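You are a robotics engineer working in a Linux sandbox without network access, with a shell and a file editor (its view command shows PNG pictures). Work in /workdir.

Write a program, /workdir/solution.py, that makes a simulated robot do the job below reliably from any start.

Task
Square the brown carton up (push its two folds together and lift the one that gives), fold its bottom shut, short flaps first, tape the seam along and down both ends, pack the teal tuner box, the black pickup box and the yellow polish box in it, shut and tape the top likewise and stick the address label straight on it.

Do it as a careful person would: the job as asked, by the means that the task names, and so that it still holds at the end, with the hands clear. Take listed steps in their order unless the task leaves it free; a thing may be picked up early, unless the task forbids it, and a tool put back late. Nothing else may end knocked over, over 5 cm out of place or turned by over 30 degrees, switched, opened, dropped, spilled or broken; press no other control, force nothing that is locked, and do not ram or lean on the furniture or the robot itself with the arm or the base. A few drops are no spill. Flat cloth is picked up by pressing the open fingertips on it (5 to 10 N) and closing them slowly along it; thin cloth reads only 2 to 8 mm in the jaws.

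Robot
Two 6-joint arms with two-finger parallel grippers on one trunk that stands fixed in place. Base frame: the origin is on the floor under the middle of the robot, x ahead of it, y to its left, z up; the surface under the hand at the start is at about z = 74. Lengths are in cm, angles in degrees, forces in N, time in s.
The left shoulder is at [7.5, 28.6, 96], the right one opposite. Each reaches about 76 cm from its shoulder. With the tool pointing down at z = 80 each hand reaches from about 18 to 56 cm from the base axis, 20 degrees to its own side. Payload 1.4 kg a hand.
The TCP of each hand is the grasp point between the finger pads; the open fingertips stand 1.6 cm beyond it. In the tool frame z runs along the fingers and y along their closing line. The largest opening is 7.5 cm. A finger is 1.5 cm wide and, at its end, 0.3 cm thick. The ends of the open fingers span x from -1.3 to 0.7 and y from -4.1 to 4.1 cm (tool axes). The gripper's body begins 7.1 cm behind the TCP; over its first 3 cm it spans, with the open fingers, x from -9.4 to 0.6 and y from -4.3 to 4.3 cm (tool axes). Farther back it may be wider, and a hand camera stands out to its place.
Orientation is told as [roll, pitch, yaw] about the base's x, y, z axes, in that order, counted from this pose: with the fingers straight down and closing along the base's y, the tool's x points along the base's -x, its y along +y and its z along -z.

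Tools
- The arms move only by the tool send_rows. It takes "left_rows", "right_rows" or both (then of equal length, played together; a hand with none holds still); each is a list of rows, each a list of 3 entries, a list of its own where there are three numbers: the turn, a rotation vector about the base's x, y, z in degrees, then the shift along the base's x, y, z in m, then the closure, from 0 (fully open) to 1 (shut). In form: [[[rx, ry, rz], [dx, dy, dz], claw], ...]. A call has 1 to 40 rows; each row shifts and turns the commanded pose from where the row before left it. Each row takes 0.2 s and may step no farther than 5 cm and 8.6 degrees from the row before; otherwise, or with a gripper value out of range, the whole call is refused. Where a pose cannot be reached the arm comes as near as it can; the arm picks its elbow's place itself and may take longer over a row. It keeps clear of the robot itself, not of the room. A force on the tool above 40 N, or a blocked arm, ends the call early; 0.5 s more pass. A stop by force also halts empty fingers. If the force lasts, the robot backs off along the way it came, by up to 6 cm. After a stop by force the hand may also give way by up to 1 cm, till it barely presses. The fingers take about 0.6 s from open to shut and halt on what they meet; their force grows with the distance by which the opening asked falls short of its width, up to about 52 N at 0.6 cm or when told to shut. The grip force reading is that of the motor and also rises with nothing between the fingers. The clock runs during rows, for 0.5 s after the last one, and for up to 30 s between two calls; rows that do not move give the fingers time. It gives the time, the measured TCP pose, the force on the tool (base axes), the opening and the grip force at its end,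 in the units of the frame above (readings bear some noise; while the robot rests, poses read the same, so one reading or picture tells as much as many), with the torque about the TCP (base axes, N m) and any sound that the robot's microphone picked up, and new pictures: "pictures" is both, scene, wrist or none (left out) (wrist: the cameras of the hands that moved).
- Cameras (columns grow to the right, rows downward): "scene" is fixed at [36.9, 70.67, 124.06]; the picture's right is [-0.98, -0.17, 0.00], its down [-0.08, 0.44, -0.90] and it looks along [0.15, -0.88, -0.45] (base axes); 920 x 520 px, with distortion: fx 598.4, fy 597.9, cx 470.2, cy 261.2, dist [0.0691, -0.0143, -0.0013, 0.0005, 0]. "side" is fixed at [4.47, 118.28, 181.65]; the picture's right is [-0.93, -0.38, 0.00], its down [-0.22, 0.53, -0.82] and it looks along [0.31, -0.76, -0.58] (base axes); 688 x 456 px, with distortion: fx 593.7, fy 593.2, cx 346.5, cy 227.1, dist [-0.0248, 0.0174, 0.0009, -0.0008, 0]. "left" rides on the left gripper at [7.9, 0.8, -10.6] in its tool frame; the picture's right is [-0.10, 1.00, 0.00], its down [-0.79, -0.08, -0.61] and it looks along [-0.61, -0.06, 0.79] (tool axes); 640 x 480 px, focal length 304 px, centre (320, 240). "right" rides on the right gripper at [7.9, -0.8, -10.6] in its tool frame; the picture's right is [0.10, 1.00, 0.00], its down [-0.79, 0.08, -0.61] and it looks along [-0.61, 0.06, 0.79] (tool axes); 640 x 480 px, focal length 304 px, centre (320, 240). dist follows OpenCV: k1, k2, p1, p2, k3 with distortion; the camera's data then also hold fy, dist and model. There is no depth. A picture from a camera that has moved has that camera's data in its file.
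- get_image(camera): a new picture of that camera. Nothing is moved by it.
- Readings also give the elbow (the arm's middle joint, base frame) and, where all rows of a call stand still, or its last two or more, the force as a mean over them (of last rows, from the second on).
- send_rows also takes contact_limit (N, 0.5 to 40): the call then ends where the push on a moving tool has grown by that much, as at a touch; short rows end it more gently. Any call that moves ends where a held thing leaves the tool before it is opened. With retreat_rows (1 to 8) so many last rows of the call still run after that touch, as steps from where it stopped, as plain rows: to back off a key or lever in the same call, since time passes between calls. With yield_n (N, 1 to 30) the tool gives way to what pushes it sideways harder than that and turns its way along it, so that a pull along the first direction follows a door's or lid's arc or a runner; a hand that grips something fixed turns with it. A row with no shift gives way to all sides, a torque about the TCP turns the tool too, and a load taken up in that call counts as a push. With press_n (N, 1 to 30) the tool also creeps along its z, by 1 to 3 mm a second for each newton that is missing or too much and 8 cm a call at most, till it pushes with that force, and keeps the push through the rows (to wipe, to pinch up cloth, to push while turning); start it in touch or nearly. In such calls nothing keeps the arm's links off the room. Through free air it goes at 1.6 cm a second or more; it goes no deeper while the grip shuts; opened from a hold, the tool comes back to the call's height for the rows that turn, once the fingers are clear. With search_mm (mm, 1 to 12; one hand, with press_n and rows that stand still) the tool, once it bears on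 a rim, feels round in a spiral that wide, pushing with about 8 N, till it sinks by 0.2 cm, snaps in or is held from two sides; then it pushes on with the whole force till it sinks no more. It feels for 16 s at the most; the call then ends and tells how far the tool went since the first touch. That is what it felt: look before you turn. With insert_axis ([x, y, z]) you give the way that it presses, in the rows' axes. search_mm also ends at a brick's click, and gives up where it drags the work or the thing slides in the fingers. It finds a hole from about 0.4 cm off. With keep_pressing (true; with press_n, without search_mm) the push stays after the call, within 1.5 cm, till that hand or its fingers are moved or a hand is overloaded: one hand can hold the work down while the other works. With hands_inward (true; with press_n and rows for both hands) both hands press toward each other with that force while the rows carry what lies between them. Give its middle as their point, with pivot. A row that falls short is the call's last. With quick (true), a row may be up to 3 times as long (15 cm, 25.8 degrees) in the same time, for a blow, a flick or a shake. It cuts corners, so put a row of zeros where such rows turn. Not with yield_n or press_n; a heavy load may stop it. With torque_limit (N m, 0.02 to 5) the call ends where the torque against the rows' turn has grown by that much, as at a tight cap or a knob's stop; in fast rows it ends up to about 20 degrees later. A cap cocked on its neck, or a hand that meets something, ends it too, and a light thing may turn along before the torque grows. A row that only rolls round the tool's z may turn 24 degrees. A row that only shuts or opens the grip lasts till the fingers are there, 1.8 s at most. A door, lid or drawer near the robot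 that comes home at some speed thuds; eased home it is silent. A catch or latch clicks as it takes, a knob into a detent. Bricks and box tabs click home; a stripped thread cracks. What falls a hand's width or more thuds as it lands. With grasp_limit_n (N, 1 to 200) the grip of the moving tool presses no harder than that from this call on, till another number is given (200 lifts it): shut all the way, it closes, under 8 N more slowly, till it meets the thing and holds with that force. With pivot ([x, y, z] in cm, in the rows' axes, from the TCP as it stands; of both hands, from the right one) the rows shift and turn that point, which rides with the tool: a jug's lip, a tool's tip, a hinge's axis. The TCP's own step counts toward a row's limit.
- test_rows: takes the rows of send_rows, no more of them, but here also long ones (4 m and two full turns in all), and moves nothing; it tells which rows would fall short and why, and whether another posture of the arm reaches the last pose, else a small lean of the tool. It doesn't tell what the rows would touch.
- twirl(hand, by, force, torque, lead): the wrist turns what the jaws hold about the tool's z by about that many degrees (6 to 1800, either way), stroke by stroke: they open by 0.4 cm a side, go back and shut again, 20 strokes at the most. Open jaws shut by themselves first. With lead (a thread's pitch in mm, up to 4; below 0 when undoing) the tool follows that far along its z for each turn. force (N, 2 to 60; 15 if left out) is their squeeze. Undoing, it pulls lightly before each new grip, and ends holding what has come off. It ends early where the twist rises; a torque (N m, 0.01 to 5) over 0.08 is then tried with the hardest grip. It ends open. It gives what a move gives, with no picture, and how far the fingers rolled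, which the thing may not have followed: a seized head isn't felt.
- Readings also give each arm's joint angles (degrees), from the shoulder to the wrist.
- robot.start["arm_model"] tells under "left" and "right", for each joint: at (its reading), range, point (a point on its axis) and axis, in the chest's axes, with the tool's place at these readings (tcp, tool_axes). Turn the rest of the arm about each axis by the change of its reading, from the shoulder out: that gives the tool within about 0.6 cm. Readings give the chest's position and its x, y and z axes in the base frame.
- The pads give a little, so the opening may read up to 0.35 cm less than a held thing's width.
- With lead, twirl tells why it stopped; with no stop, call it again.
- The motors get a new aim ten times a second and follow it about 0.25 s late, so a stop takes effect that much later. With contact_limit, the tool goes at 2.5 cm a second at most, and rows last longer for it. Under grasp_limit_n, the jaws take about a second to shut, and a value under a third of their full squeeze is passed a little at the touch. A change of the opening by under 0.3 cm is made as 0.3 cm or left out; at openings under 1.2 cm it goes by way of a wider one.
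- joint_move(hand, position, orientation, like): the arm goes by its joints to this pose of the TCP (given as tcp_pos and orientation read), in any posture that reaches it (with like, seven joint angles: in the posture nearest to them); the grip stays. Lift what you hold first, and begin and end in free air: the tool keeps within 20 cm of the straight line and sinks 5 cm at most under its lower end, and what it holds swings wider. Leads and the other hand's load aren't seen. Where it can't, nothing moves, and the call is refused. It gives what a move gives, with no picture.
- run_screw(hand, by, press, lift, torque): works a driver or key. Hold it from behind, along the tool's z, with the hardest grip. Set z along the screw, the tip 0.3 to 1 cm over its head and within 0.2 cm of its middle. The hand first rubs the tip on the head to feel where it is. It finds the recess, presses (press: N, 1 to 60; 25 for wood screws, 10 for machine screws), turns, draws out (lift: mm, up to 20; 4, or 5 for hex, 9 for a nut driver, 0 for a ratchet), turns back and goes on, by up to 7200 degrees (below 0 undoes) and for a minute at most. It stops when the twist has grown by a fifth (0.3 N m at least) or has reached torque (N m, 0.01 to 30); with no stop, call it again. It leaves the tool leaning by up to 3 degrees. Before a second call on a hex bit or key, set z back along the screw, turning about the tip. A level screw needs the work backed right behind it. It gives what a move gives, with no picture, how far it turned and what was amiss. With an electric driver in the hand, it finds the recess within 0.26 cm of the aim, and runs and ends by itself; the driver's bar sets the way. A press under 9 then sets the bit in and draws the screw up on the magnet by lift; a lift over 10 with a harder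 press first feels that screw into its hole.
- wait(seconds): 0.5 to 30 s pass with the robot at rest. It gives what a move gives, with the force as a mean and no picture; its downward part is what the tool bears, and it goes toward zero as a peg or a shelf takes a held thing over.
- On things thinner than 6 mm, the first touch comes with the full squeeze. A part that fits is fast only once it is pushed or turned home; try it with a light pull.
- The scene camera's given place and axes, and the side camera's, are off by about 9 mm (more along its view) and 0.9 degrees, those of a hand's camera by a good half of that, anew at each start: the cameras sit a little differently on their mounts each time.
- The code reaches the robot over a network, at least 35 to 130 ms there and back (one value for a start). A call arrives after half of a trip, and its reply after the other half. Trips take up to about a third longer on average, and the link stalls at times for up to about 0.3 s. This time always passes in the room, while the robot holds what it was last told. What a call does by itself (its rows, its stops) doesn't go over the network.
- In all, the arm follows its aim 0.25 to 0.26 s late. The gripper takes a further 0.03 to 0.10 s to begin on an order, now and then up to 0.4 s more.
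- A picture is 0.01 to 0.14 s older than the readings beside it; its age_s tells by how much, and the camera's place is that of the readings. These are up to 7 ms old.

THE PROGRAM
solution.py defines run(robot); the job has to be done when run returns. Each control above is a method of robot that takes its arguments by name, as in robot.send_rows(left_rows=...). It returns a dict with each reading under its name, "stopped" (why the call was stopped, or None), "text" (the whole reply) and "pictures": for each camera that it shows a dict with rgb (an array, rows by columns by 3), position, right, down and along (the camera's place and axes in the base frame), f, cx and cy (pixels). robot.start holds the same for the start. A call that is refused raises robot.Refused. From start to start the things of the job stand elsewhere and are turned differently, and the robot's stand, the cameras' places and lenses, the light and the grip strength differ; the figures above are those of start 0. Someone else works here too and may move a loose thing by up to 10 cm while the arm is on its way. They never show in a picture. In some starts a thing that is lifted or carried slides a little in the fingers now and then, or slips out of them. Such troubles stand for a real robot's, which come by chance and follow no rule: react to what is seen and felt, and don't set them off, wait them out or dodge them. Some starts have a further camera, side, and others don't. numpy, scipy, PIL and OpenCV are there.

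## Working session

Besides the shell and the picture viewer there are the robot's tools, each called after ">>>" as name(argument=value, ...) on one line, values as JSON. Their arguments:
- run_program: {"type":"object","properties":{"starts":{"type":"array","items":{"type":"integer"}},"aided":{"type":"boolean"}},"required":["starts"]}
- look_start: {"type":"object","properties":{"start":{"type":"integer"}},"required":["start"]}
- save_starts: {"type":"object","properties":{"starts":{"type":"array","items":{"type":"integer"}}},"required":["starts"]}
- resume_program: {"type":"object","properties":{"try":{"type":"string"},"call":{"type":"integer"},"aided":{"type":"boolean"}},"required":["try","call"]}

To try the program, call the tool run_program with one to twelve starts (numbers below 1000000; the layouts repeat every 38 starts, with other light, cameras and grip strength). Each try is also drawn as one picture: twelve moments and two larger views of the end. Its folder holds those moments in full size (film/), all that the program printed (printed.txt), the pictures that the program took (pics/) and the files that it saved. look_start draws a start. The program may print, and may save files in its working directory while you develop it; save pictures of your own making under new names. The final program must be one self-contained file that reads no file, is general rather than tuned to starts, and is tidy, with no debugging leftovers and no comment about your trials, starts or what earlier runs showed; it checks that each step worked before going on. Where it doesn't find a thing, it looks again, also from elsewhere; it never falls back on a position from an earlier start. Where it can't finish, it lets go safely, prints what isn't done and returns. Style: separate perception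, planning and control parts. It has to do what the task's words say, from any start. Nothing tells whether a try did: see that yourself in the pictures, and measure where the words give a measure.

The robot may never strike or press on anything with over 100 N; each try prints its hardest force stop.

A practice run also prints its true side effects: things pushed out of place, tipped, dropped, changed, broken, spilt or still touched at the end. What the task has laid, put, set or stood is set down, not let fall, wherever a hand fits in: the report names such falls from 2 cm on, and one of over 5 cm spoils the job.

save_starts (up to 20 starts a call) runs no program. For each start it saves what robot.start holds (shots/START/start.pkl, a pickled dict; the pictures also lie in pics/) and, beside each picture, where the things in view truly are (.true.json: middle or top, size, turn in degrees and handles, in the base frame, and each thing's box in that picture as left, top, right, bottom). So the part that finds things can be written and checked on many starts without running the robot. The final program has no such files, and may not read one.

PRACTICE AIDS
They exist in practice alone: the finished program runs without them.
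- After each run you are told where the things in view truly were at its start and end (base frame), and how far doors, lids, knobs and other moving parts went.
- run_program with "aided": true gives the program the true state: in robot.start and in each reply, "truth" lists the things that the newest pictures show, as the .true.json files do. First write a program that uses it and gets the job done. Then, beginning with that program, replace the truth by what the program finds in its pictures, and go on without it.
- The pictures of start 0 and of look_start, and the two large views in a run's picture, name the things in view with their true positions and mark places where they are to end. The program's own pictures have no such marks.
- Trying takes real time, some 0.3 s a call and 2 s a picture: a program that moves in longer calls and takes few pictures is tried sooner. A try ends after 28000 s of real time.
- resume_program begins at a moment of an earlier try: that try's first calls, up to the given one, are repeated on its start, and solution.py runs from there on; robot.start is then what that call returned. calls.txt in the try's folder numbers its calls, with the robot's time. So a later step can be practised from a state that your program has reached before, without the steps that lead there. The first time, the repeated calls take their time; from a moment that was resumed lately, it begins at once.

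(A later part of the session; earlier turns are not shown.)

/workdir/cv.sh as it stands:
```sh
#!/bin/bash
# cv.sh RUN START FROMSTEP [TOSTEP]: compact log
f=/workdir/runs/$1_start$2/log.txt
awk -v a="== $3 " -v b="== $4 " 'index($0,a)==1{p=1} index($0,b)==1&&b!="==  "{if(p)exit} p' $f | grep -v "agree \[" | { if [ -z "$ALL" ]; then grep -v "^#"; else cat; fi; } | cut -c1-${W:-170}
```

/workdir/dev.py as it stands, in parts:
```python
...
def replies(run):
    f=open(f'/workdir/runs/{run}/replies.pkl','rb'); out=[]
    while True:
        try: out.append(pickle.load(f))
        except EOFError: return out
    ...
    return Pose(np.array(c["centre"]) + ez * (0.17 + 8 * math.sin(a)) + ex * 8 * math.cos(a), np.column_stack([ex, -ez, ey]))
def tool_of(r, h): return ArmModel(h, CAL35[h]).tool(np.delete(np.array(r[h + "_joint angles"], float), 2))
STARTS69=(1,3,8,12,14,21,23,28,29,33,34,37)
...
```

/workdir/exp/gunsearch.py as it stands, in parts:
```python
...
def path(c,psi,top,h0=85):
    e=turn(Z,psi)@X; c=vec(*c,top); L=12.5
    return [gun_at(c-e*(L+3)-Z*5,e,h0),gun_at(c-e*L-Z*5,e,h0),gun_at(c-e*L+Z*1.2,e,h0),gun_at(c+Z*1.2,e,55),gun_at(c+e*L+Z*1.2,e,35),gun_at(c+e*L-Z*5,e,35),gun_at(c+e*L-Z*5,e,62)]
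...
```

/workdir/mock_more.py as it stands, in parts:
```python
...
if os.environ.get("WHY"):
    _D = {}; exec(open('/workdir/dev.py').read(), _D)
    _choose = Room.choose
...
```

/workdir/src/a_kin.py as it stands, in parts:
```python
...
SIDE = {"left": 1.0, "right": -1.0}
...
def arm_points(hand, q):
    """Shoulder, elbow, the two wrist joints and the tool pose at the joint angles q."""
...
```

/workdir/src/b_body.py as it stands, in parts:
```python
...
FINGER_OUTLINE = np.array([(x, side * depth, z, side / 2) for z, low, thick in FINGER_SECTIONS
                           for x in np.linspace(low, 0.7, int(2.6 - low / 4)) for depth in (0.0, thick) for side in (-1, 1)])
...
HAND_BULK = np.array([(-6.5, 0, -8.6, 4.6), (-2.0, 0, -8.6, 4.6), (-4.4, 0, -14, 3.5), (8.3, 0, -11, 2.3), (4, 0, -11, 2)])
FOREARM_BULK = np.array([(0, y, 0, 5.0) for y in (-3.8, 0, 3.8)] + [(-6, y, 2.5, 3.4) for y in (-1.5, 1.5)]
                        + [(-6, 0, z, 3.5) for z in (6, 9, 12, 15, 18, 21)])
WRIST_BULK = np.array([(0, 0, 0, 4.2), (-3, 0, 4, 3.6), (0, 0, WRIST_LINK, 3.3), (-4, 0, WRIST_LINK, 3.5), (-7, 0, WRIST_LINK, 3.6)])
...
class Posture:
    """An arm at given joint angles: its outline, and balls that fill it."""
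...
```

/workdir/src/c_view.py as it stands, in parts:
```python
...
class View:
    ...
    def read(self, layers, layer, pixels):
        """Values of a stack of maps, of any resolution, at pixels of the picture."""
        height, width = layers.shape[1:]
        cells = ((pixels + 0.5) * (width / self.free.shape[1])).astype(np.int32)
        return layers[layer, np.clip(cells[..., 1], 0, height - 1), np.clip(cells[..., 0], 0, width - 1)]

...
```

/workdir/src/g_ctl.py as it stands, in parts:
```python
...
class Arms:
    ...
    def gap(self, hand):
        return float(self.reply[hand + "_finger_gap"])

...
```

```bash
cd /workdir && cat src/b_body.py; grep -l "would meet" runs/0[89]*/log.txt | head -30; for s in 97 110; do echo "--- $s"; ALL=1 W=190 ./cv.sh 097 $s tape | grep -v "note\|slip \[" | awk '/out of reach|stop|MISHAP|TROUBLE|stroke|SEEN|TRUE/' | head -24; done
```

```text
# ---------------------------------------------------------------- the robot's shape

FINGER_PROFILE = vec((-6.6, -5.0, -3.5, -2.1, -0.8, 0.4, 1.6), (-9.5, -7.6, -5.6, -4.3, -3.0, -2.1, -1.3),
                     (2.4, 2.2, 1.6, 1.1, 0.63, 0.45, 0.25))
FINGER_SECTIONS = [(z, *(np.interp(z, FINGER_PROFILE[0], row) for row in FINGER_PROFILE[1:])) for z in np.linspace(1.6, -6.6, 12)]
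FINGER_OUTLINE = np.array([(x, side * depth, z, side / 2) for z, low, thick in FINGER_SECTIONS
                           for x in np.linspace(low, 0.7, int(2.6 - low / 4)) for depth in (0.0, thick) for side in (-1, 1)])
HOUSING = np.array(
    [(x, y, z) for x in np.linspace(-9.4, 0.6, 9) for y in np.linspace(-4.3, 4.3, 8) for z in (-7.1, -8.6, -10.1)
     if abs(y) > 4 or abs(x + 4.4) > 4]
    + [(-4.4 + 3 * math.cos(a), 3 * math.sin(a), z) for a in np.arange(8) * math.pi / 4 for z in (-12.5, -15, -17.5, -20)]
    + [(x, y, z) for x, z in ((9.6, -11.0), (8.3, -9.5), (8.3, -12.6), (6.8, -11.0)) for y in (-1.8, -0.6, 0.6, 1.8)]
    + [(x, 0.0, -11.0) for x in (1.8, 3.0, 4.2, 5.4)])
HAND_BULK = np.array([(-6.5, 0, -8.6, 4.6), (-2.0, 0, -8.6, 4.6), (-4.4, 0, -14, 3.5), (8.3, 0, -11, 2.3), (4, 0, -11, 2)])
FOREARM_BULK = np.array([(0, y, 0, 5.0) for y in (-3.8, 0, 3.8)] + [(-6, y, 2.5, 3.4) for y in (-1.5, 1.5)]
                        + [(-6, 0, z, 3.5) for z in (6, 9, 12, 15, 18, 21)])
WRIST_BULK = np.array([(0, 0, 0, 4.2), (-3, 0, 4, 3.6), (0, 0, WRIST_LINK, 3.3), (-4, 0, WRIST_LINK, 3.5), (-7, 0, WRIST_LINK, 3.6)])
FULL_GAP = 7.5
FINGERTIP = vec(-0.3, 0.0, 1.6)
FINGER_TAPER = np.maximum(1.0, 6.0 / (1.601 - FINGER_OUTLINE[:, 2]))


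class Block:
    """An oriented box: the pose of its middle and its size."""

    def __init__(self, pose, size):
        self.pose = pose
        self.size = np.array(size, float)

    def on(self, pose):
        return type(self)(pose @ self.pose, self.size)

    def corners(self):
        return self.pose(np.array(list(itertools.product((-0.5, 0.5), repeat=3))) * self.size)

    def distances(self, points):
        """Signed distances of points."""
        d = np.abs((points - self.pose.p) @ self.pose.R) - self.size / 2
        return np.sqrt((np.maximum(d, 0) ** 2).sum(axis=-1)) + np.minimum(d.max(axis=-1), 0)

    def crossed(self, points, eye):
        """Whether the block lies between points and an eye."""
        start, half = (points - self.pose.p) @ self.pose.R, np.maximum(self.size / 2 - 0.03, 0.005)
        way = (eye - self.pose.p) @ self.pose.R - start + 1e-9
        near, far = (-np.sign(way) * half - start) / way, (np.sign(way) * half - start) / way
        return np.maximum(near.max(axis=1), 0) < np.minimum(far.min(axis=1), 1)


class Drum(Block):
    """The cylinder that stands in a block."""

    def distances(self, points):
        local = (points - self.pose.p) @ self.pose.R
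        out, up = np.hypot(local[..., 0], local[..., 1]) - self.size[0] / 2, np.abs(local[..., 2]) - self.size[2] / 2
        return np.hypot(np.maximum(out, 0), np.maximum(up, 0)) + np.minimum(np.maximum(out, up), 0)


CARRIAGE = Block(Pose((-4.3, 0, -8.15)), (10.2, 10.6, 3.7))


def placed(balls, pose):
    return np.column_stack([pose(balls[:, :3]), balls[:, 3]])


class Posture:
    """An arm at given joint angles: its outline, and balls that fill it."""

    def __init__(self, hand, q, gap, load=None):
        self.hand, self.q = hand, q
        shoulder, elbow, wrist, centre, self.tool = arm_points(hand, q)
        forearm = Pose(elbow, turn(Z, -SIDE[hand] * q[0]) @ turn(Y, q[1] + q[2]))
        link = Pose(wrist, forearm.R @ turn(Y, q[3]))
        links = np.vstack([placed(FOREARM_BULK, forearm), placed(WRIST_BULK, link)])
        fingers = FINGER_OUTLINE[:, :3] + np.outer(FINGER_OUTLINE[:, 3], Y * gap)
        points = self.tool(np.vstack([fingers, HOUSING]))
        load = np.zeros((0, 4)) if load is None else load
        hand_balls, load = placed(HAND_BULK, self.tool), placed(load, self.tool)
        self.upper_arm = np.array([(*(shoulder + (elbow - shoulder) * t), 4.0) for t in np.linspace(-0.2, 0.9, 9)])
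        self.outline = np.vstack([np.column_stack([points, np.zeros(len(points))]), links, load])
        self.front = np.vstack([np.column_stack([points[:len(fingers)], np.full(len(fingers), 0.1)]), hand_balls, load])
        self.bulk = np.vstack([self.front, links, self.upper_arm])


class Sweep:
    """The space that an arm fills in several postures."""

    def __init__(self, postures):
        self.bulk = np.vstack([posture.bulk for posture in postures])


def ball_gap(some, others):
    return float((cdist(some[:, :3], others[:, :3]) - some[:, None, 3] - others[None, :, 3]).min())
runs/089_start29/log.txt
runs/090_start66/log.txt
runs/091_start39/log.txt
runs/097_start104/log.txt
runs/097_start110/log.txt
runs/097_start93/log.txt
runs/097_start97/log.txt
--- 97
   SEEN [38.   1.  87.2] 44.4 shear 0 [90 90 90 90] agree 0.19 views 1 cpu 0.42
   TRUE [38.4  1.2 87.1] 44.0 up 180 wall 89.7 B [90, 90, 90, 90] T [0, 0, 2, 0]
   TRUE [38.4  1.2 87.1] 44.0 up 180 wall 89.7 B [90, 90, 90, 90] T [0, 0, 2, 0]
!  MISHAP a place is out of the left arm's reach ['tape:2980', 'tape:2703', 'bring:2673', 'lay_down:2682', 'travel:2024']
   TRUE [38.3  1.4 87.1] 44.0 up 180 wall 89.9 B [90, 90, 90, 90] T [0, 0, 3, -1]
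#177 t341 l [ 25.1 -10.4 116. ] F7 g2.18 w 89.9  left hand out of reach, approached as far as the arm can: row 3 (row 3: the arm would meet the other arm; short by 0.5 cm and 0.0 degrees)
#178 t342 l [ 25.1 -10.4 116. ] F6 g2.18 w 89.9  left hand out of reach, approached as far as the arm can: row 1 (row 1: the arm would meet the other arm; short by 1.3 cm and 2.0 degrees)
#179 t343 l [ 25.1 -10.4 116. ] F6 g2.18 w 89.9  left hand out of reach, approached as far as the arm can: row 1 (row 1: the arm would meet the other arm; short by 1.2 cm and 0.0 degrees)
   SEEN [38.1  1.6 87.2] 44.4 shear 0 [87 51 51 51] agree 0.15 views 2 cpu 0.71
   TRUE [38.3  1.6 87.1] 45.0 up 180 wall 89.8 B [87, 87, 52, 52] T [0, 0, 2, -1]
!  MISHAP the tape gun is not to be seen ['tape:2975', 'seek:2194']
   TRUE [38.3  1.6 87.1] 45.0 up 180 wall 89.8 B [87, 87, 52, 52] T [0, 0, 2, -1]
   SEEN [37.9  1.6 87.2] 44.6 shear 0 [87 51 51 48] agree 0.12 views 2 cpu 0.73
   TRUE [38.3  1.6 87.1] 45.0 up 180 wall 89.8 B [87, 87, 52, 52] T [0, 0, 2, -1]
!  MISHAP the tape gun is not to be seen ['tape:2975', 'seek:2194']
   TRUE [38.3  1.6 87.1] 45.0 up 180 wall 89.8 B [87, 87, 52, 52] T [0, 0, 2, -1]
!! TROUBLE the tape gun is not to be seen ['do:2927', 'tape:2975', 'seek:2194']
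   TRUE [38.3  1.6 87.1] 45.0 up 180 wall 89.8 B [87, 87, 52, 52] T [0, 0, 2, -1]
--- 110
   SEEN [38.7 -0.7 87.2] 42.8 shear 0 [90 90 90 90] agree 0.16 views 1 cpu 0.38
   TRUE [38.8 -0.7 87.1] 42.0 up 180 wall 90.3 B [90, 90, 89, 90] T [1, 0, 2, 0]
   TRUE [38.8 -0.7 87.1] 42.0 up 180 wall 90.3 B [90, 90, 89, 90] T [1, 0, 2, 0]
#175 t334 l [ 25.4 -12.5 113.7] F6 g2.2 w 90.5  left hand out of reach, approached as far as the arm can: row 1 (row 1: the arm would meet the other arm; short by 0.5 cm and 2.0 degrees)
!  MISHAP the left arm was stopped ['tape:2980', 'tape:2707', 'settle:2099', 'play:1983']
   TRUE [38.6 -0.7 87.1] 41.0 up 180 wall 90.5 B [90, 90, 89, 90] T [1, 0, 2, 0]
   SEEN [40.6  1.6 87.2] 38.3 shear 0 [87 87 51 51] agree 0.23 views 2 cpu 0.98
   TRUE [40.6  1.4 87.1] 38.0 up 180 wall 89.9 B [87, 87, 51, 51] T [1, 0, 1, 0]
   SEEN [40.6 -1.1 87.2] 45.7 shear 0 [87 87 51 51] agree 0.28 views 2 cpu 0.81
   TRUE [40.6 -1.  87.1] 46.0 up 180 wall 89.9 B [87, 87, 51, 51] T [1, 0, 1, 0]
   SEEN [40.6 -1.2 87.2] 46.1 shear 0 [90 90 93 90] agree 0.27 views 1 cpu 0.41
   TRUE [40.6 -1.1 87.1] 46.0 up 180 wall 89.9 B [90, 90, 90, 90] T [1, 0, 0, 1]
   TRUE [40.6 -1.1 87.1] 46.0 up 180 wall 89.9 B [90, 90, 90, 90] T [1, 0, 0, 1]
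#232 t440 l [ 28.  -13.8 114.5] F3 g2.2 w 89.9  left hand out of reach, approached as far as the arm can: row 1 (row 1: the arm would meet the other arm; short by 0.3 cm and 3.0 degrees)
!  MISHAP the left arm was stopped ['tape:2980', 'tape:2708', 'move:2009', 'play:1983']
   TRUE [40.6 -1.1 87.1] 46.0 up 180 wall 89.9 B [90, 90, 90, 90] T [1, 0, 0, 1]
   SEEN [42.3  0.1 87.2] 51.1 shear 0 [84 84 48 39] agree -0.05 views 2 cpu 0.89
   TRUE [54.6 20.3 87.1] 154.0 up 180 wall 90.3 B [87, 87, 42, 49] T [1, 0, 1, 0]
   SEEN [51.8 -9.7 87.2] 85.4 shear 0 [90 90 87 57] agree -0.0 views 4 cpu 2.77
   TRUE [54.6 20.3 87.1] 154.0 up 180 wall 90.3 B [87, 87, 42, 49] T [1, 0, 1, 0]
!  MISHAP the carton is not as it should be ['tape:2972', 'standing:2253', 'inspect:2236']
   TRUE [54.6 20.3 87.1] 154.0 up 180 wall 90.3 B [87, 87, 42, 49] T [1, 0, 1, 0]
!! TROUBLE the carton is not as it should be ['do:2927', 'tape:2972', 'standing:2253', 'inspect:2236']
   TRUE [54.6 20.3 87.1] 154.0 up 180 wall 90.3 B [87, 87, 42, 49] T [1, 0, 1, 0]
```

```bash
cd /workdir && cat > /tmp/w.py <<'EOF'
exec(open('/workdir/dev.py').read())
def names(p):
    nf=len(FINGER_OUTLINE)
    return ['fing']*nf+[f'hand{i}' for i in range(len(HAND_BULK))]+[f'fore{i}' for i in range(len(FOREARM_BULK))]+[f'wrist{i}' for i in range(len(WRIST_BULK))]+[f'upper{i}' for i in range(9)]
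import re
for run in ['089_start29','090_start66','091_start39','097_start104','097_start110','097_start93','097_start97']:
    for n,r,T in replies(run):
        if 'would meet' in r['text']:
            P={h:Posture(h,np.delete(np.array(r[h+'_joint angles'],float),2),r[h+'_finger_gap']) for h in SIDE}
            D=cdist(P['left'].bulk[:,:3],P['right'].bulk[:,:3])-P['left'].bulk[:,None,3]-P['right'].bulk[None,:,3]
            i,j=np.unravel_index(D.argmin(),D.shape)
            print(run,n,round(D.min(),1),names(0)[i],names(0)[j],P['left'].bulk[i,:3],P['right'].bulk[j,:3],P['left'].q.round(),P['right'].q.round(), re.findall(r'short by [^)]*',r['text']))
EOF
python3 /tmp/w.py | cut -c1-250; ALL=1 W=190 ./cv.sh 097 97 tape | sed -n '28,50p'
```

```text
089_start29 206 1.9 fing fore9 [ 34.39  -9.52 114.34] [ 37.36 -11.75 118.36] [ 59.  -7. 127. -37.  99.   2.] [ 30.  36.  70.  47.  55. -49.] ['short by 0.4 cm and 0.0 degrees']
089_start29 208 1.8 fing fore9 [ 34.4   -9.53 114.42] [ 37.36 -11.75 118.36] [ 59.  -7. 127. -37.  99.   2.] [ 30.  36.  70.  47.  55. -49.] ['short by 1.5 cm and 3.0 degrees']
089_start29 209 1.8 fing fore9 [ 34.39  -9.51 114.46] [ 37.36 -11.75 118.36] [ 59.  -7. 127. -36.  99.   2.] [ 30.  36.  70.  47.  55. -49.] ['short by 2.5 cm and 3.0 degrees']
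090_start66 313 3.1 fing fore7 [ 27.22  -4.3  113.86] [ 32.55  -8.35 113.78] [ 70. -25. 135. -19. 112. -10.] [ 39.  46.  74.  31.  62. -35.] ['short by 0.3 cm and 1.0 degrees']
090_start66 315 3.1 fing fore6 [ 27.03  -4.43 113.88] [ 30.53 -10.   115.26] [ 70. -25. 135. -19. 112. -10.] [ 39.  46.  74.  31.  62. -35.] ['short by 1.2 cm and 3.0 degrees']
090_start66 316 3.1 fing fore6 [ 27.03  -4.43 113.88] [ 30.53 -10.   115.26] [ 70. -25. 135. -19. 112. -10.] [ 39.  46.  74.  31.  62. -35.] ['short by 2.4 cm and 3.0 degrees']
091_start39 297 -0.2 hand0 hand0 [ 43.37  10.44 109.  ] [ 45.77   4.17 103.  ] [24. 21. 77. 69. 68. 10.] [40. 36. 72. 40. 84. -4.] ['short by 1.1 cm and 0.0 degrees']
091_start39 321 -0.3 hand0 wrist4 [ 43.29  10.41 108.92] [ 48.22   4.55 110.75] [24. 21. 77. 69. 69. 10.] [39. 43. 62. 51. 86. -4.] ['short by 1.0 cm and 0.0 degrees']
091_start39 344 -0.3 hand0 wrist4 [ 43.36  10.3  108.91] [ 48.1    4.34 111.11] [24. 22. 76. 69. 69. 10.] [39. 42. 62. 54. 86. -3.] ['short by 0.5 cm and 0.0 degrees']
091_start39 367 -0.3 hand0 hand0 [ 43.39  10.13 108.86] [ 46.4    4.39 102.72] [24. 22. 76. 69. 69. 11.] [39. 42. 61. 53. 84. -4.] ['short by 0.8 cm and 0.0 degrees']
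091_start39 414 -0.6 hand0 hand0 [ 43.47  10.19 108.83] [ 45.91   4.16 103.15] [24. 22. 76. 69. 69. 11.] [40. 42. 60. 56. 85. -4.] ['short by 1.3 cm and 0.0 degrees']
091_start39 473 -0.1 hand0 wrist4 [ 43.44  10.26 108.88] [ 46.83   3.66 112.21] [24. 22. 76. 69. 69. 10.] [40. 38. 66. 53. 85. -4.] ['short by 1.4 cm and 0.0 degrees']
091_start39 496 -0.3 hand0 wrist4 [ 42.36   9.57 108.92] [ 47.     3.8  111.62] [26. 20. 78. 68. 69. 12.] [40. 39. 67. 50. 85. -5.] ['short by 0.3 cm and 0.0 degrees']
091_start39 520 -0.4 hand0 wrist4 [ 42.36   9.71 109.05] [ 47.38   3.87 110.55] [26. 20. 78. 68. 69. 12.] [39. 40. 68. 48. 85. -4.] ['short by 0.8 cm and 0.0 degrees']
091_start39 545 -0.4 hand0 wrist4 [ 42.37   9.78 109.04] [ 47.21   3.97 111.03] [26. 20. 78. 68. 69. 12.] [40. 40. 68. 48. 85. -4.] ['short by 0.9 cm and 0.0 degrees']
091_start39 569 -0.4 hand0 wrist4 [ 42.25   9.53 108.94] [ 47.11   3.89 111.21] [26. 20. 79. 68. 69. 12.] [40. 39. 68. 49. 84. -5.] ['short by 1.4 cm and 0.0 degrees']
091_start39 592 -0.3 hand0 wrist4 [ 42.43   9.68 108.88] [ 47.06   3.85 111.63] [26. 20. 79. 68. 69. 12.] [40. 39. 66. 53. 85. -4.] ['short by 0.6 cm and 0.0 degrees']
091_start39 657 -0.3 hand0 wrist4 [ 42.37   9.71 108.96] [ 47.4    3.88 110.56] [26. 20. 79. 68. 69. 12.] [39. 40. 68. 48. 85. -3.] ['short by 0.7 cm and 0.0 degrees']
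097_start104 149 3.7 fing fore2 [ 22.88 -11.87 117.57] [ 17.88 -19.04 118.56] [ 79. -13. 124. -32. 125.   0.] [ 29.  31.  81.  41.  51. -48.] ['short by 1.1 cm and 0.0 degrees']
097_start104 169 2.7 fing fore6 [ 24.69 -12.61 119.88] [ 29.01 -17.19 120.62] [ 77. -10. 123. -34. 123.   0.] [ 29.  31.  81.  41.  50. -48.] ['short by 2.9 cm and 0.0 degrees']
097_start104 189 3.7 fing fore2 [ 23.22 -12.13 117.36] [ 17.88 -19.04 118.56] [ 79. -12. 125. -34. 124.   0.] [ 29.  31.  81.  41.  50. -48.] ['short by 0.9 cm and 0.0 degrees']
097_start104 209 3.4 fing fore6 [ 24.24 -12.15 120.05] [ 29.01 -17.19 120.62] [ 78. -12. 123. -33. 124.  -0.] [ 29.  31.  81.  41.  50. -48.] ['short by 3.1 cm and 0.0 degrees']
097_start104 229 3.7 fing fore2 [ 22.82 -11.84 117.46] [ 17.88 -19.04 118.56] [ 78. -13. 125. -29. 121.   4.] [ 29.  31.  81.  41.  50. -48.] ['short by 0.7 cm and 1.0 degrees']
097_start104 248 3.0 fing fore6 [ 24.59 -12.93 118.09] [ 29.01 -17.19 120.62] [ 77. -10. 125. -35. 122.   3.] [ 29.  31.  81.  41.  50. -48.] ['short by 1.5 cm and 2.0 degrees']
097_start104 287 2.8 fing fore6 [ 24.14 -13.47 117.62] [ 28.26 -17.1  120.85] [ 79.  -8. 125. -38. 124.   0.] [ 30.  30.  84.  39.  52. -47.] ['short by 0.4 cm and 0.0 degrees']
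097_start104 289 2.8 fing fore6 [ 24.14 -13.47 117.62] [ 28.26 -17.1  120.85] [ 79.  -8. 125. -38. 124.   0.] [ 30.  30.  84.  39.  52. -47.] ['short by 1.4 cm and 0.0 degrees']
097_start104 308 3.9 fing fore2 [ 22.61 -11.98 119.6 ] [ 17.16 -19.17 118.93] [ 80. -15. 122. -29. 125.   0.] [ 30.  30.  84.  39.  51. -47.] ['short by 2.1 cm and 0.0 degrees']
097_start104 374 1.9 fing fore6 [ 25.89 -13.7  117.54] [ 28.82 -17.04 120.72] [ 78.  -5. 123. -40. 127.   0.] [ 30.  31.  81.  44.  49. -53.] ['short by 0.4 cm and 1.0 degrees']
097_start104 394 1.6 fing fore6 [ 25.89 -13.63 118.09] [ 28.82 -17.04 120.72] [ 78.  -5. 123. -40. 127.  -1.] [ 30.  31.  81.  44.  48. -53.] ['short by 0.9 cm and 1.0 degrees']
097_start110 175 2.9 fing fore2 [ 21.31 -10.82 118.37] [ 17.6  -17.93 118.19] [ 77.  -9. 127. -35. 122.  -3.] [ 33.  33.  75.  51.  56. -52.] ['short by 0.5 cm and 2.0 degrees']
097_start110 232 1.5 fing fore7 [ 28.94 -12.54 116.4 ] [ 31.54 -15.55 119.62] [ 75.  -3. 123. -40. 123.  -3.] [ 30.  32.  79.  47.  48. -58.] ['short by 0.3 cm and 3.0 degrees']
097_start93 192 3.4 fing fore2 [ 26.71  -9.03 113.59] [ 21.42 -15.63 114.6 ] [ 65. -19. 135. -34. 102.   2.] [ 33.  45.  56.  61.  58. -52.] ['short by 0.4 cm and 0.0 degrees']
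097_start93 213 3.3 fing fore2 [ 26.64  -9.13 113.58] [ 21.42 -15.63 114.6 ] [ 65. -18. 135. -34. 102.   2.] [ 33.  45.  56.  61.  57. -52.] ['short by 0.5 cm and 0.0 degrees']
097_start93 237 3.6 fing fore2 [ 27.18  -9.25 113.5 ] [ 21.42 -15.63 114.6 ] [ 64. -18. 134. -32. 102.   2.] [ 33.  45.  56.  61.  57. -53.] ['short by 0.8 cm and 2.0 degrees']
097_start97 177 2.4 fing fore6 [ 23.9  -10.79 118.18] [ 27.7  -14.35 121.09] [ 77. -16. 127. -28. 121.   4.] [ 36.  33.  75.  48.  57. -49.] ['short by 0.5 cm and 0.0 degrees']
097_start97 178 2.4 fing fore6 [ 23.9  -10.79 118.18] [ 27.7  -14.35 121.09] [ 77. -16. 127. -28. 121.   4.] [ 36.  33.  75.  48.  57. -49.] ['short by 1.3 cm and 2.0 degrees']
097_start97 179 2.4 fing fore6 [ 23.9  -10.79 118.18] [ 27.7  -14.35 121.09] [ 77. -16. 127. -28. 121.   4.] [ 36.  33.  75.  48.  57. -49.] ['short by 1.2 cm and 0.0 degrees']
#168 t324 l [28.7 18.6 74.8] F2 g5.98 w 89.8 
#169 t325 l [28.8 18.6 74.8] F2 g2.18 w 89.8 
#171 t327 l [28.7 18.7 81.8] F6 g2.18 w 89.9 
   slip [-0.  0.  0.] 0.2 roller [-0.   0.  -0.1]
#173 t339 l [ 25.2 -11.1 113.6] F3 g2.18 w 89.9 
   slip [-0.7  0.   0.3] 14.7 roller [-1.5  0.   4.8]
!  MISHAP a place is out of the left arm's reach ['tape:2980', 'tape:2703', 'bring:2673', 'lay_down:2682', 'travel:2024']
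   TRUE [38.3  1.4 87.1] 44.0 up 180 wall 89.9 B [90, 90, 90, 90] T [0, 0, 3, -1]
#176 t340 l [ 25.2 -10.5 112.5] F5 g2.18 w 89.9 
#177 t341 l [ 25.1 -10.4 116. ] F7 g2.18 w 89.9  left hand out of reach, approached as far as the arm can: row 3 (row 3: the arm would meet the other arm; short by 0.5 cm and 0.0 degrees)
#178 t342 l [ 25.1 -10.4 116. ] F6 g2.18 w 89.9  left hand out of reach, approached as far as the arm can: row 1 (row 1: the arm would meet the other arm; short by 1.3 cm and 2.0 degrees)
#179 t343 l [ 25.1 -10.4 116. ] F6 g2.18 w 89.9  left hand out of reach, approached as far as the arm can: row 1 (row 1: the arm would meet the other arm; short by 1.2 cm and 0.0 degrees)
#180 t344 r [41.4  4.6 93.7] F6 g4.68 w 89.9 
#181 t346 r [ 41.7   1.5 100.7] F6 g4.68 w 89.8 
#182 t349 r [ 30.9 -32.1 102.6] F3 g4.68 w 89.8 
#183 t350 r [ 30.8 -32.  102.5] F3 g4.68 w 89.8 
#184 t351 l [ 25.2 -10.4 116.3] F6 g2.18 w 89.8 
#185 t353 l [ 25.2 -10.2 124.2] F8 g2.18 w 89.8 
#186 t354 l [ 25.4 -10.  124.3] F4 g2.18 w 89.8 
#187 t356 l [ 25.4 -10.  132.1] F10 g2.18 w 89.8 
#188 t359 l [ 29.7   8.4 106.5] F6 g2.18 w 89.8 
#190 t361 r [ 32.  -10.1 105.6] F2 g4.68 w 89.8 
   SEEN [38.1  1.6 87.2] 44.4 shear 0 [87 51 51 51] agree 0.15 views 2 cpu 0.71
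```

```bash
cd /workdir && sed -n '/^def arm_points/,/^def /p' src/a_kin.py | head -30; sed -n '/^HOLD_FORCE/,$p' src/f2_flaps.py; grep -n "LEAFLET" src/d_things.py src/e_things.py | head -5; cat > /tmp/w.py <<'EOF'
exec(open('/workdir/dev.py').read())
def seg(a,b,c,d):
    t=np.linspace(0,1,41)[:,None]; D=cdist(a+(b-a)*t,c+(d-c)*t); i,j=np.unravel_index(D.argmin(),D.shape); return round(D.min(),1),round(i/40,2),round(j/40,2)
rows=[]
for run in sorted(os.path.basename(p) for p in glob.glob('/workdir/runs/09[4567]_*'))+['089_start29','090_start66','091_start39']:
    if not os.path.exists(f'/workdir/runs/{run}/replies.pkl'): continue
    last=None
    for n,r,T in replies(run):
        A={h:arm_points(h,np.delete(np.array(r[h+'_joint angles'],float),2)) for h in SIDE}
        L,R=A['left'],A['right']
        d=seg(L[3],L[4].p,R[1],R[2])
        m='would meet' in r['text']
        if m and not(last==n-1): print(run,n,'hand-forearm',d,'hand-hand',seg(L[3],L[4].p,R[3],R[4].p), 'hand-link',seg(L[3],L[4].p,R[2],R[3]))
        if m: last=n
        if not m: rows.append((d,run,n))
print(sorted(rows)[:25])
EOF
python3 /tmp/w.py | sed 's/np.float64//g' | cut -c1-1500 | awk '!/091_start39/ || c++<2'
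```

```text
def arm_points(hand, q):
    """Shoulder, elbow, the two wrist joints and the tool pose at the joint angles q."""
    s = SIDE[hand]
    heading = turn(Z, -s * q[0])
    shoulder = arm_base(hand) + heading @ X * SHOULDER_OUT
    elbow = shoulder + heading @ turn(Y, q[1]) @ Z * UPPER_ARM
    wrist = elbow + heading @ turn(Y, q[1] + q[2] - FOREARM_BEND) @ Z * FOREARM
    link = heading @ turn(Y, q[1] + q[2] + q[3])
    centre = wrist + link @ Z * WRIST_LINK
    R = link @ turn(X, -s * (q[4] - 90)) @ turn(Z, -s * q[5])
    return shoulder, elbow, wrist, centre, Pose(centre - R @ WRIST_IN_TOOL, R)


def forward(hand, q):
HOLD_FORCE = 15.0
HOLD_REACH = 6.7
PINCHED_UP_TO = 45
AJAR = 2.0
TAPED_DOWN = 68


def crease_force(axis, angle, reach):
    return CREASE_TORQUE[axis] / reach * np.interp(angle, (0, 11, 60), (0, 1, 0.8))


def squared(carton, angle):
    """The carton, as its short flaps force it square when they are folded in by an angle."""
    return Carton(carton.pose, carton.shear * np.interp(angle, (10, 40), (1, 0)), carton.below)


def fold_options(carton, axis, side, stations, offsets):
    """Ways to fold a flap with the pad of the outer finger; stations are (angle, reach from the hinge, gap)."""
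    upright = squared(carton, 25).flap(axis, side, 0)
    across, out = upright.R[:, 0], upright.R[:, 2]
    tilts = [(tilt, fade) for tilt in range(-48, 49, 12) for fade in (0, 0.004)[:1 + (abs(tilt) > 20)]]
    for offset, camera, (tilt, fade), lean, growth in itertools.product(offsets, (1, -1), tilts, (0, 12, 24, 36), (0, 0.15, 0.3)):
        aims = []
        for angle, reach, gap in stations:
            flap = squared(carton, angle).flap(axis, side, angle)
            axes = turn(across, lean + growth * angle) @ turn(out, tilt * (1 - fade * angle)) @ tool_axes(-Z, camera * across)
            outer = np.sign(axes[:, 1] @ out)
            corner = vec(-0.3 - np.sign(round(axes[2, 0], 3)), outer * (gap / 2 + 0.25 * (lean + (1 + growth) * angle > 90)), 1.6)
            push = -flap.R[:, 2] * crease_force(axis, angle, reach)
            place = flap(0, reach, CARD / 2) + carton.pose.R[:, 1 - axis] * offset
            aims.append(Aim.at(place, axes, corner, push, gap))
        beside = aims[0].away(out * (aims[0].gap / 2 - 0.5))
        yield lean / 60 + growth / 2 + abs(tilt) / 150 + abs(offset - offsets[0]) / 10, [beside.away(Z * 3.5), beside] + aims


def span_aim(carton, angle, load=1.0):
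    """The open left hand with one fingertip on the left short flap; at 90 degrees the other meets the right one."""
    flap = squared(carton, 90).flap(0, 1, angle)
    side = carton.pose.R[:, 1]
    axes = turn(carton.pose.R[:, 0], -28) @ tool_axes(-Z, side)
    corner = vec(0.7, FULL_GAP / 2, 1.6)
    reach = WALL_HALF[0] - FULL_GAP / 2
    return Aim.at(flap(SPAN_OFFSET, reach, CARD / 2), axes, corner, -flap.R[:, 2] * load * crease_force(0, angle, reach), FULL_GAP)


def far_flap_angles(start):
    return [max(angle, min(start, PINCHED_UP_TO)) for angle in (0, 18, 35, PINCHED_UP_TO, PINCHED_UP_TO + 3, 60, 73, 86)]


def pinch_options(carton, start):
    """Ways for the right hand to take the far long flap by its corner, turn it, and push it on with the jaws ajar."""
    seam = carton.pose.R[:, 0]
    for tilt in range(50, 76, 5):
        aims = []
        for angle in far_flap_angles(start):
            flap, held = carton.flap(1, -1, angle), carton.flap(1, -1, min(angle, PINCHED_UP_TO))
            axes = turn(held.R[:, 2], tilt) @ tool_axes(-held.R[:, 1], -seam)
            if angle <= PINCHED_UP_TO:
                aims.append(Aim.at(flap(0, 6.6, 0) - seam * 9.4, axes, vec(-0.3, 0, 0.3), -Z * max(0, angle - 20) / 3.5, 0.0))
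            else:
                pad = vec(0.7, np.sign(axes[:, 1] @ held.R[:, 2]) * AJAR / 2, 1.6)
                push = -unit(flap.R[:, 2] + Z / 2) * (crease_force(1, angle, 6.2) + (angle - 40) / 15)
                aims.append(Aim.at(flap(0, 6.2, CARD / 2) - seam * 8.2, axes, pad, push, AJAR))
        around = aims[0].changed(gap=3.0)
        yield abs(tilt - 60) / 20, [around.away(-around.pose.R[:, 2] * 4.5), around] + aims


def pressing_aim(carton, axes, along, across, height, force):
    """A shut hand's aim that presses its lowest corner on the shut flaps, or stands over them."""
    corner = vec(-0.3 - np.sign(axes[2, 0]), -0.25 * np.sign(axes[2, 1]), 1.6)
    return Aim.at(carton.pose(along, across, SHUT_HEIGHT + height), axes, corner, -Z * force, 0.0)


def holding_aim(carton, along, lean, stagger, angles, force):
    """The open right hand with a fingertip on each long flap, the far one farther along the seam by stagger."""
    near, far = (carton.flap(1, side, angle)(0, HOLD_REACH, CARD / 2) + carton.pose.R[:, 0] * (along - side * stagger / 2)
                 for side, angle in zip((1, -1), angles))
    closing = unit(near - far)
    axes = turn(closing, -lean) @ tool_axes(-Z, np.cross(Z, closing))
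    return Aim.at((near + far) / 2, axes, vec(0.7, 0, 1.6), -Z * force, min(FULL_GAP, np.linalg.norm(near - far)) if force else FULL_GAP)


def hold_stations(far):
    """How far the hand has turned, the angles of the near and the far flap, and the force, while both are pressed down."""
    springy = far < TAPED_DOWN
    return (0, (48, np.clip(far, 28, 48)), 0.0), (0, (62, 54), 4.0 * springy), (0.4, (77, 73), 9.0 * springy), (1, (90, 90), HOLD_FORCE)


def hold_options(carton, stations):
    """Ways to press both long flaps down together; the hand turns as they sink, to keep its arm beside the seam."""
    for along, lean, stagger in itertools.product((5, 3, 7, 1), (42, 34, 48), (3.0, 3.8)):
        aims = [holding_aim(carton, along, lean, stagger * share, angles, force) for share, angles, force in stations]
        yield abs(along - 5) / 8 + abs(stagger - 3) / 2 + abs(lean - 42) / 30, [aims[0].away(Z * 4)] + aims + [aims[-1].away(Z * 1.5)]


def aside_options(carton, lifted):
    """Ways for that hand to make way for the roller and press on the far flap, beside the seam."""
    for along, way, lean, twist in itertools.product((2, -1, -4), (240, 255), (20, 30, 40), (-30, 0, 30, 60, 90)):
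        axes = carton.pose.R @ turn(Z, way) @ turn(Y, lean) @ turn(Z, twist) @ TOOL_DOWN
        over, down = (pressing_aim(carton, axes, along, -5.2, *station) for station in ((1.5, 0), (0, HOLD_FORCE)))
        yield (lean + abs(twist - 30) / 6) / 60 + abs(along - 2) / 6, [lifted.toward(over, 0.5), over, down]


def plan_short_flaps(room, carton):
    """The aims with which the left and the right hand fold the short flaps in."""
    stations = {"left": [(angle, 6.4, 4.0) for angle in (0, 20, 40, 60, 75, 75, 75)],
                "right": [(0, 6.6, 3.8), (20, 6.6, 3.8), (40, 6.6, 3.8), (60, 6.4, 3.8), (78, 6.1, 3.8), (90, 5.3, 1.5), (102, 4.6, 1.5)]}
    touched = {hand: [squared(carton, angle).blocks(max(20, angle)) for angle, _, _ in some[:1] * 2 + some] for hand, some in stations.items()}
    offsets = [2.5, 1.5, 3.5] if carton.shear <= NEARLY_SQUARE else [1.5, 0.5, 2.5]
    left = room.choose("left", fold_options(carton, 0, 1, stations["left"], offsets[:2]), ignore=[CARTON], touched=touched["left"])
    others = [aim.posture("left") for aim in left[:-1] + [span_aim(carton, 92)]]
    right = room.choose("right", fold_options(carton, 0, -1, stations["right"], offsets), others, ignore=[CARTON], touched=touched["right"])
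    return left, right


def plan_far_flap(room, carton, start, left):
    """The right hand's aims at the far long flap: near it, about it, and at each of its angles. The last come with the near flap down."""
    angles = [start] * 2 + far_flap_angles(start)
    touched = [carton.blocks(92, (-4, angle))[:-1] if angle <= PINCHED_UP_TO else [] for angle in angles]
    others = [left if angle <= PINCHED_UP_TO else None for angle in angles]
    return room.choose("right", pinch_options(carton, start), others, ignore=[CARTON], touched=touched, enough=2.5)


def plan_near_flap(room, carton, far):
    """The left hand's aims that push the near long flap down while the right hand holds the far one, and keep it down after."""
    stations = [(angle, reach, 4.5) for angle, reach in ((0, 6.9), (12, 7.0), (24, 7.0), (38, 7.0), (56, 6.8), (74, 6.5), (91, 6.2))]
    touched = [carton.blocks(92, (max(20, angle), PINCHED_UP_TO)) for angle, _, _ in stations[:1] * 2 + stations]
    right = [aim.posture("right") for aim in far]
    options = fold_options(carton, 1, 1, stations, [-1, 1, 3])
    return room.choose("left", options, right[:1] * 8 + [Sweep(right)], ignore=[CARTON], touched=touched, enough=2.0)
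src/d_things.py:107:LEAFLET = Block(Pose(R=turn(Y, 30)) @ Pose((0.2, 0, 15.4)), (0.4, 42, 30))
src/e_things.py:152:    shape, guess = Shape().solid(LEAFLET, "white", 1.5), Pose((table.corners()[0, 0] + 38, 0, TABLE_Z))
097_start104 149 hand-forearm ((9.0), (1.0), (0.35)) hand-hand ((23.4), (1.0), (0.0)) hand-link ((18.5), (1.0), (0.0))
097_start104 169 hand-forearm ((7.8), (1.0), (0.38)) hand-hand ((22.4), (1.0), (0.0)) hand-link ((17.3), (1.0), (0.0))
097_start104 189 hand-forearm ((8.6), (1.0), (0.38)) hand-hand ((23.0), (1.0), (0.0)) hand-link ((18.2), (1.0), (0.0))
097_start104 209 hand-forearm ((8.5), (1.0), (0.38)) hand-hand ((22.9), (1.0), (0.0)) hand-link ((17.8), (1.0), (0.0))
097_start104 229 hand-forearm ((8.8), (1.0), (0.35)) hand-hand ((22.9), (1.0), (0.0)) hand-link ((18.3), (1.0), (0.0))
097_start104 248 hand-forearm ((7.5), (1.0), (0.38)) hand-hand ((21.8), (1.0), (0.0)) hand-link ((17.2), (1.0), (0.0))
097_start104 287 hand-forearm ((6.9), (1.0), (0.4)) hand-hand ((21.5), (1.0), (0.0)) hand-link ((16.9), (1.0), (0.0))
097_start104 289 hand-forearm ((6.9), (1.0), (0.4)) hand-hand ((21.5), (1.0), (0.0)) hand-link ((16.9), (1.0), (0.0))
097_start104 308 hand-forearm ((9.6), (1.0), (0.35)) hand-hand ((24.2), (1.0), (0.0)) hand-link ((18.9), (1.0), (0.0))
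097_start104 374 hand-forearm ((6.1), (1.0), (0.42)) hand-hand ((20.1), (1.0), (0.0)) hand-link ((15.8), (1.0), (0.0))
097_start104 394 hand-forearm ((6.1), (1.0), (0.42)) hand-hand ((20.3), (1.0), (0.0)) hand-link ((15.9), (1.0), (0.0))
097_start110 175 hand-forearm ((6.5), (1.0), (0.4)) hand-hand ((19.7), (1.0), (0.0)) hand-link ((16.7), (1.0), (0.0))
097_start110 232 hand-forearm ((5.2), (1.0), (0.45)) hand-hand ((18.7), (1.0), (0.0)) hand-link ((14.8), (1.0), (0.0))
097_start93 192 hand-forearm ((8.3), (1.0), (0.38)) hand-hand ((20.7), (1.0), (0.0)) hand-link ((18.0), (1.0), (0.0))
097_start93 213 hand-forearm ((8.3), (1.0), (0.35)) hand-hand ((20.8), (1.0), (0.0)) hand-link ((18.1), (1.0), (0.0))
097_start93 237 hand-forearm ((7.9), (1.0), (0.38)) hand-hand ((20.3), (1.0), (0.0)) hand-link ((17.6), (1.0), (0.0))
097_start97 177 hand-forearm ((6.7), (1.0), (0.4)) hand-hand ((20.5), (1.0), (0.0)) hand-link ((16.5), (1.0), (0.0))
089_start29 206 hand-forearm ((6.1), (1.0), (0.62)) hand-hand ((13.8), (1.0), (0.0)) hand-link ((11.0), (1.0), (0.0))
089_start29 208 hand-forearm ((6.0), (1.0), (0.62)) hand-hand ((13.8), (1.0), (0.0)) hand-link ((11.0), (1.0), (0.0))
090_start66 313 hand-forearm ((8.1), (1.0), (0.42)) hand-hand ((22.1), (1.0), (0.0)) hand-link ((16.5), (1.0), (0.0))
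090_start66 315 hand-forearm ((8.2), (1.0), (0.42)) hand-hand ((22.1), (1.0), (0.0)) hand-link ((16.5), (1.0), (0.0))
091_start39 297 hand-forearm ((15.7), (0.4), (1.0)) hand-hand ((8.8), (1.0), (0.55)) hand-link ((11.7), (0.68), (1.0))
091_start39 321 hand-forearm ((14.4), (0.38), (1.0)) hand-hand ((9.4), (1.0), (0.5)) hand-link ((11.2), (0.68), (1.0))
[(((5.2), (1.0), (0.45)), '097_start110', 231), (((5.2), (1.0), (0.45)), '097_start110', 234), (((5.4), (1.0), (0.45)), '097_start110', 230), (((6.0), (1.0), (0.48)), '097_start110', 228), (((6.1), (1.0), (0.42)), '097_start104', 375), (((6.1), (1.0), (0.42)), '097_start104', 395), (((6.2), (1.0), (0.72)), '089_start29', 146), (((6.4), (1.0), (0.52)), '097_start105', 154), (((6.4), (1.0), (0.72)), '089_start29', 147), (((6.4), (1.0), (0.75)), '097_start105', 161), (((6.4), (1.0), (0.8)), '095_start63', 250), (((6.4), (1.0), (0.85)), '096_start72', 341), (((6.5), (1.0), (0.4)), '097_start110', 173), (((6.5), (1.0), (0.4)), '097_start110', 177), (((6.5), (1.0), (0.6)), '095_start61', 229), (((6.5), (1.0), (0.68)), '095_start63', 246), (((6.5), (1.0), (0.68)), '095_start63', 247), (((6.5), (1.0), (0.68)), '095_start63', 248), (((6.6), (1.0), (0.38)), '097_start104', 337), (((6.6), (1.0), (0.6)), '095_start61', 230), (((6.6), (1.0), (0.72)), '095_start61', 232), (((6.6), (1.0), (0.88)), '097_start105', 163), (((6.7), (1.0), (0.4)), '097_start112', 163), (((6.7), (1.0), (0.68)), '095_start62', 160), (((6.7), (1.0), (0.68)), '095_start63', 249)]
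```

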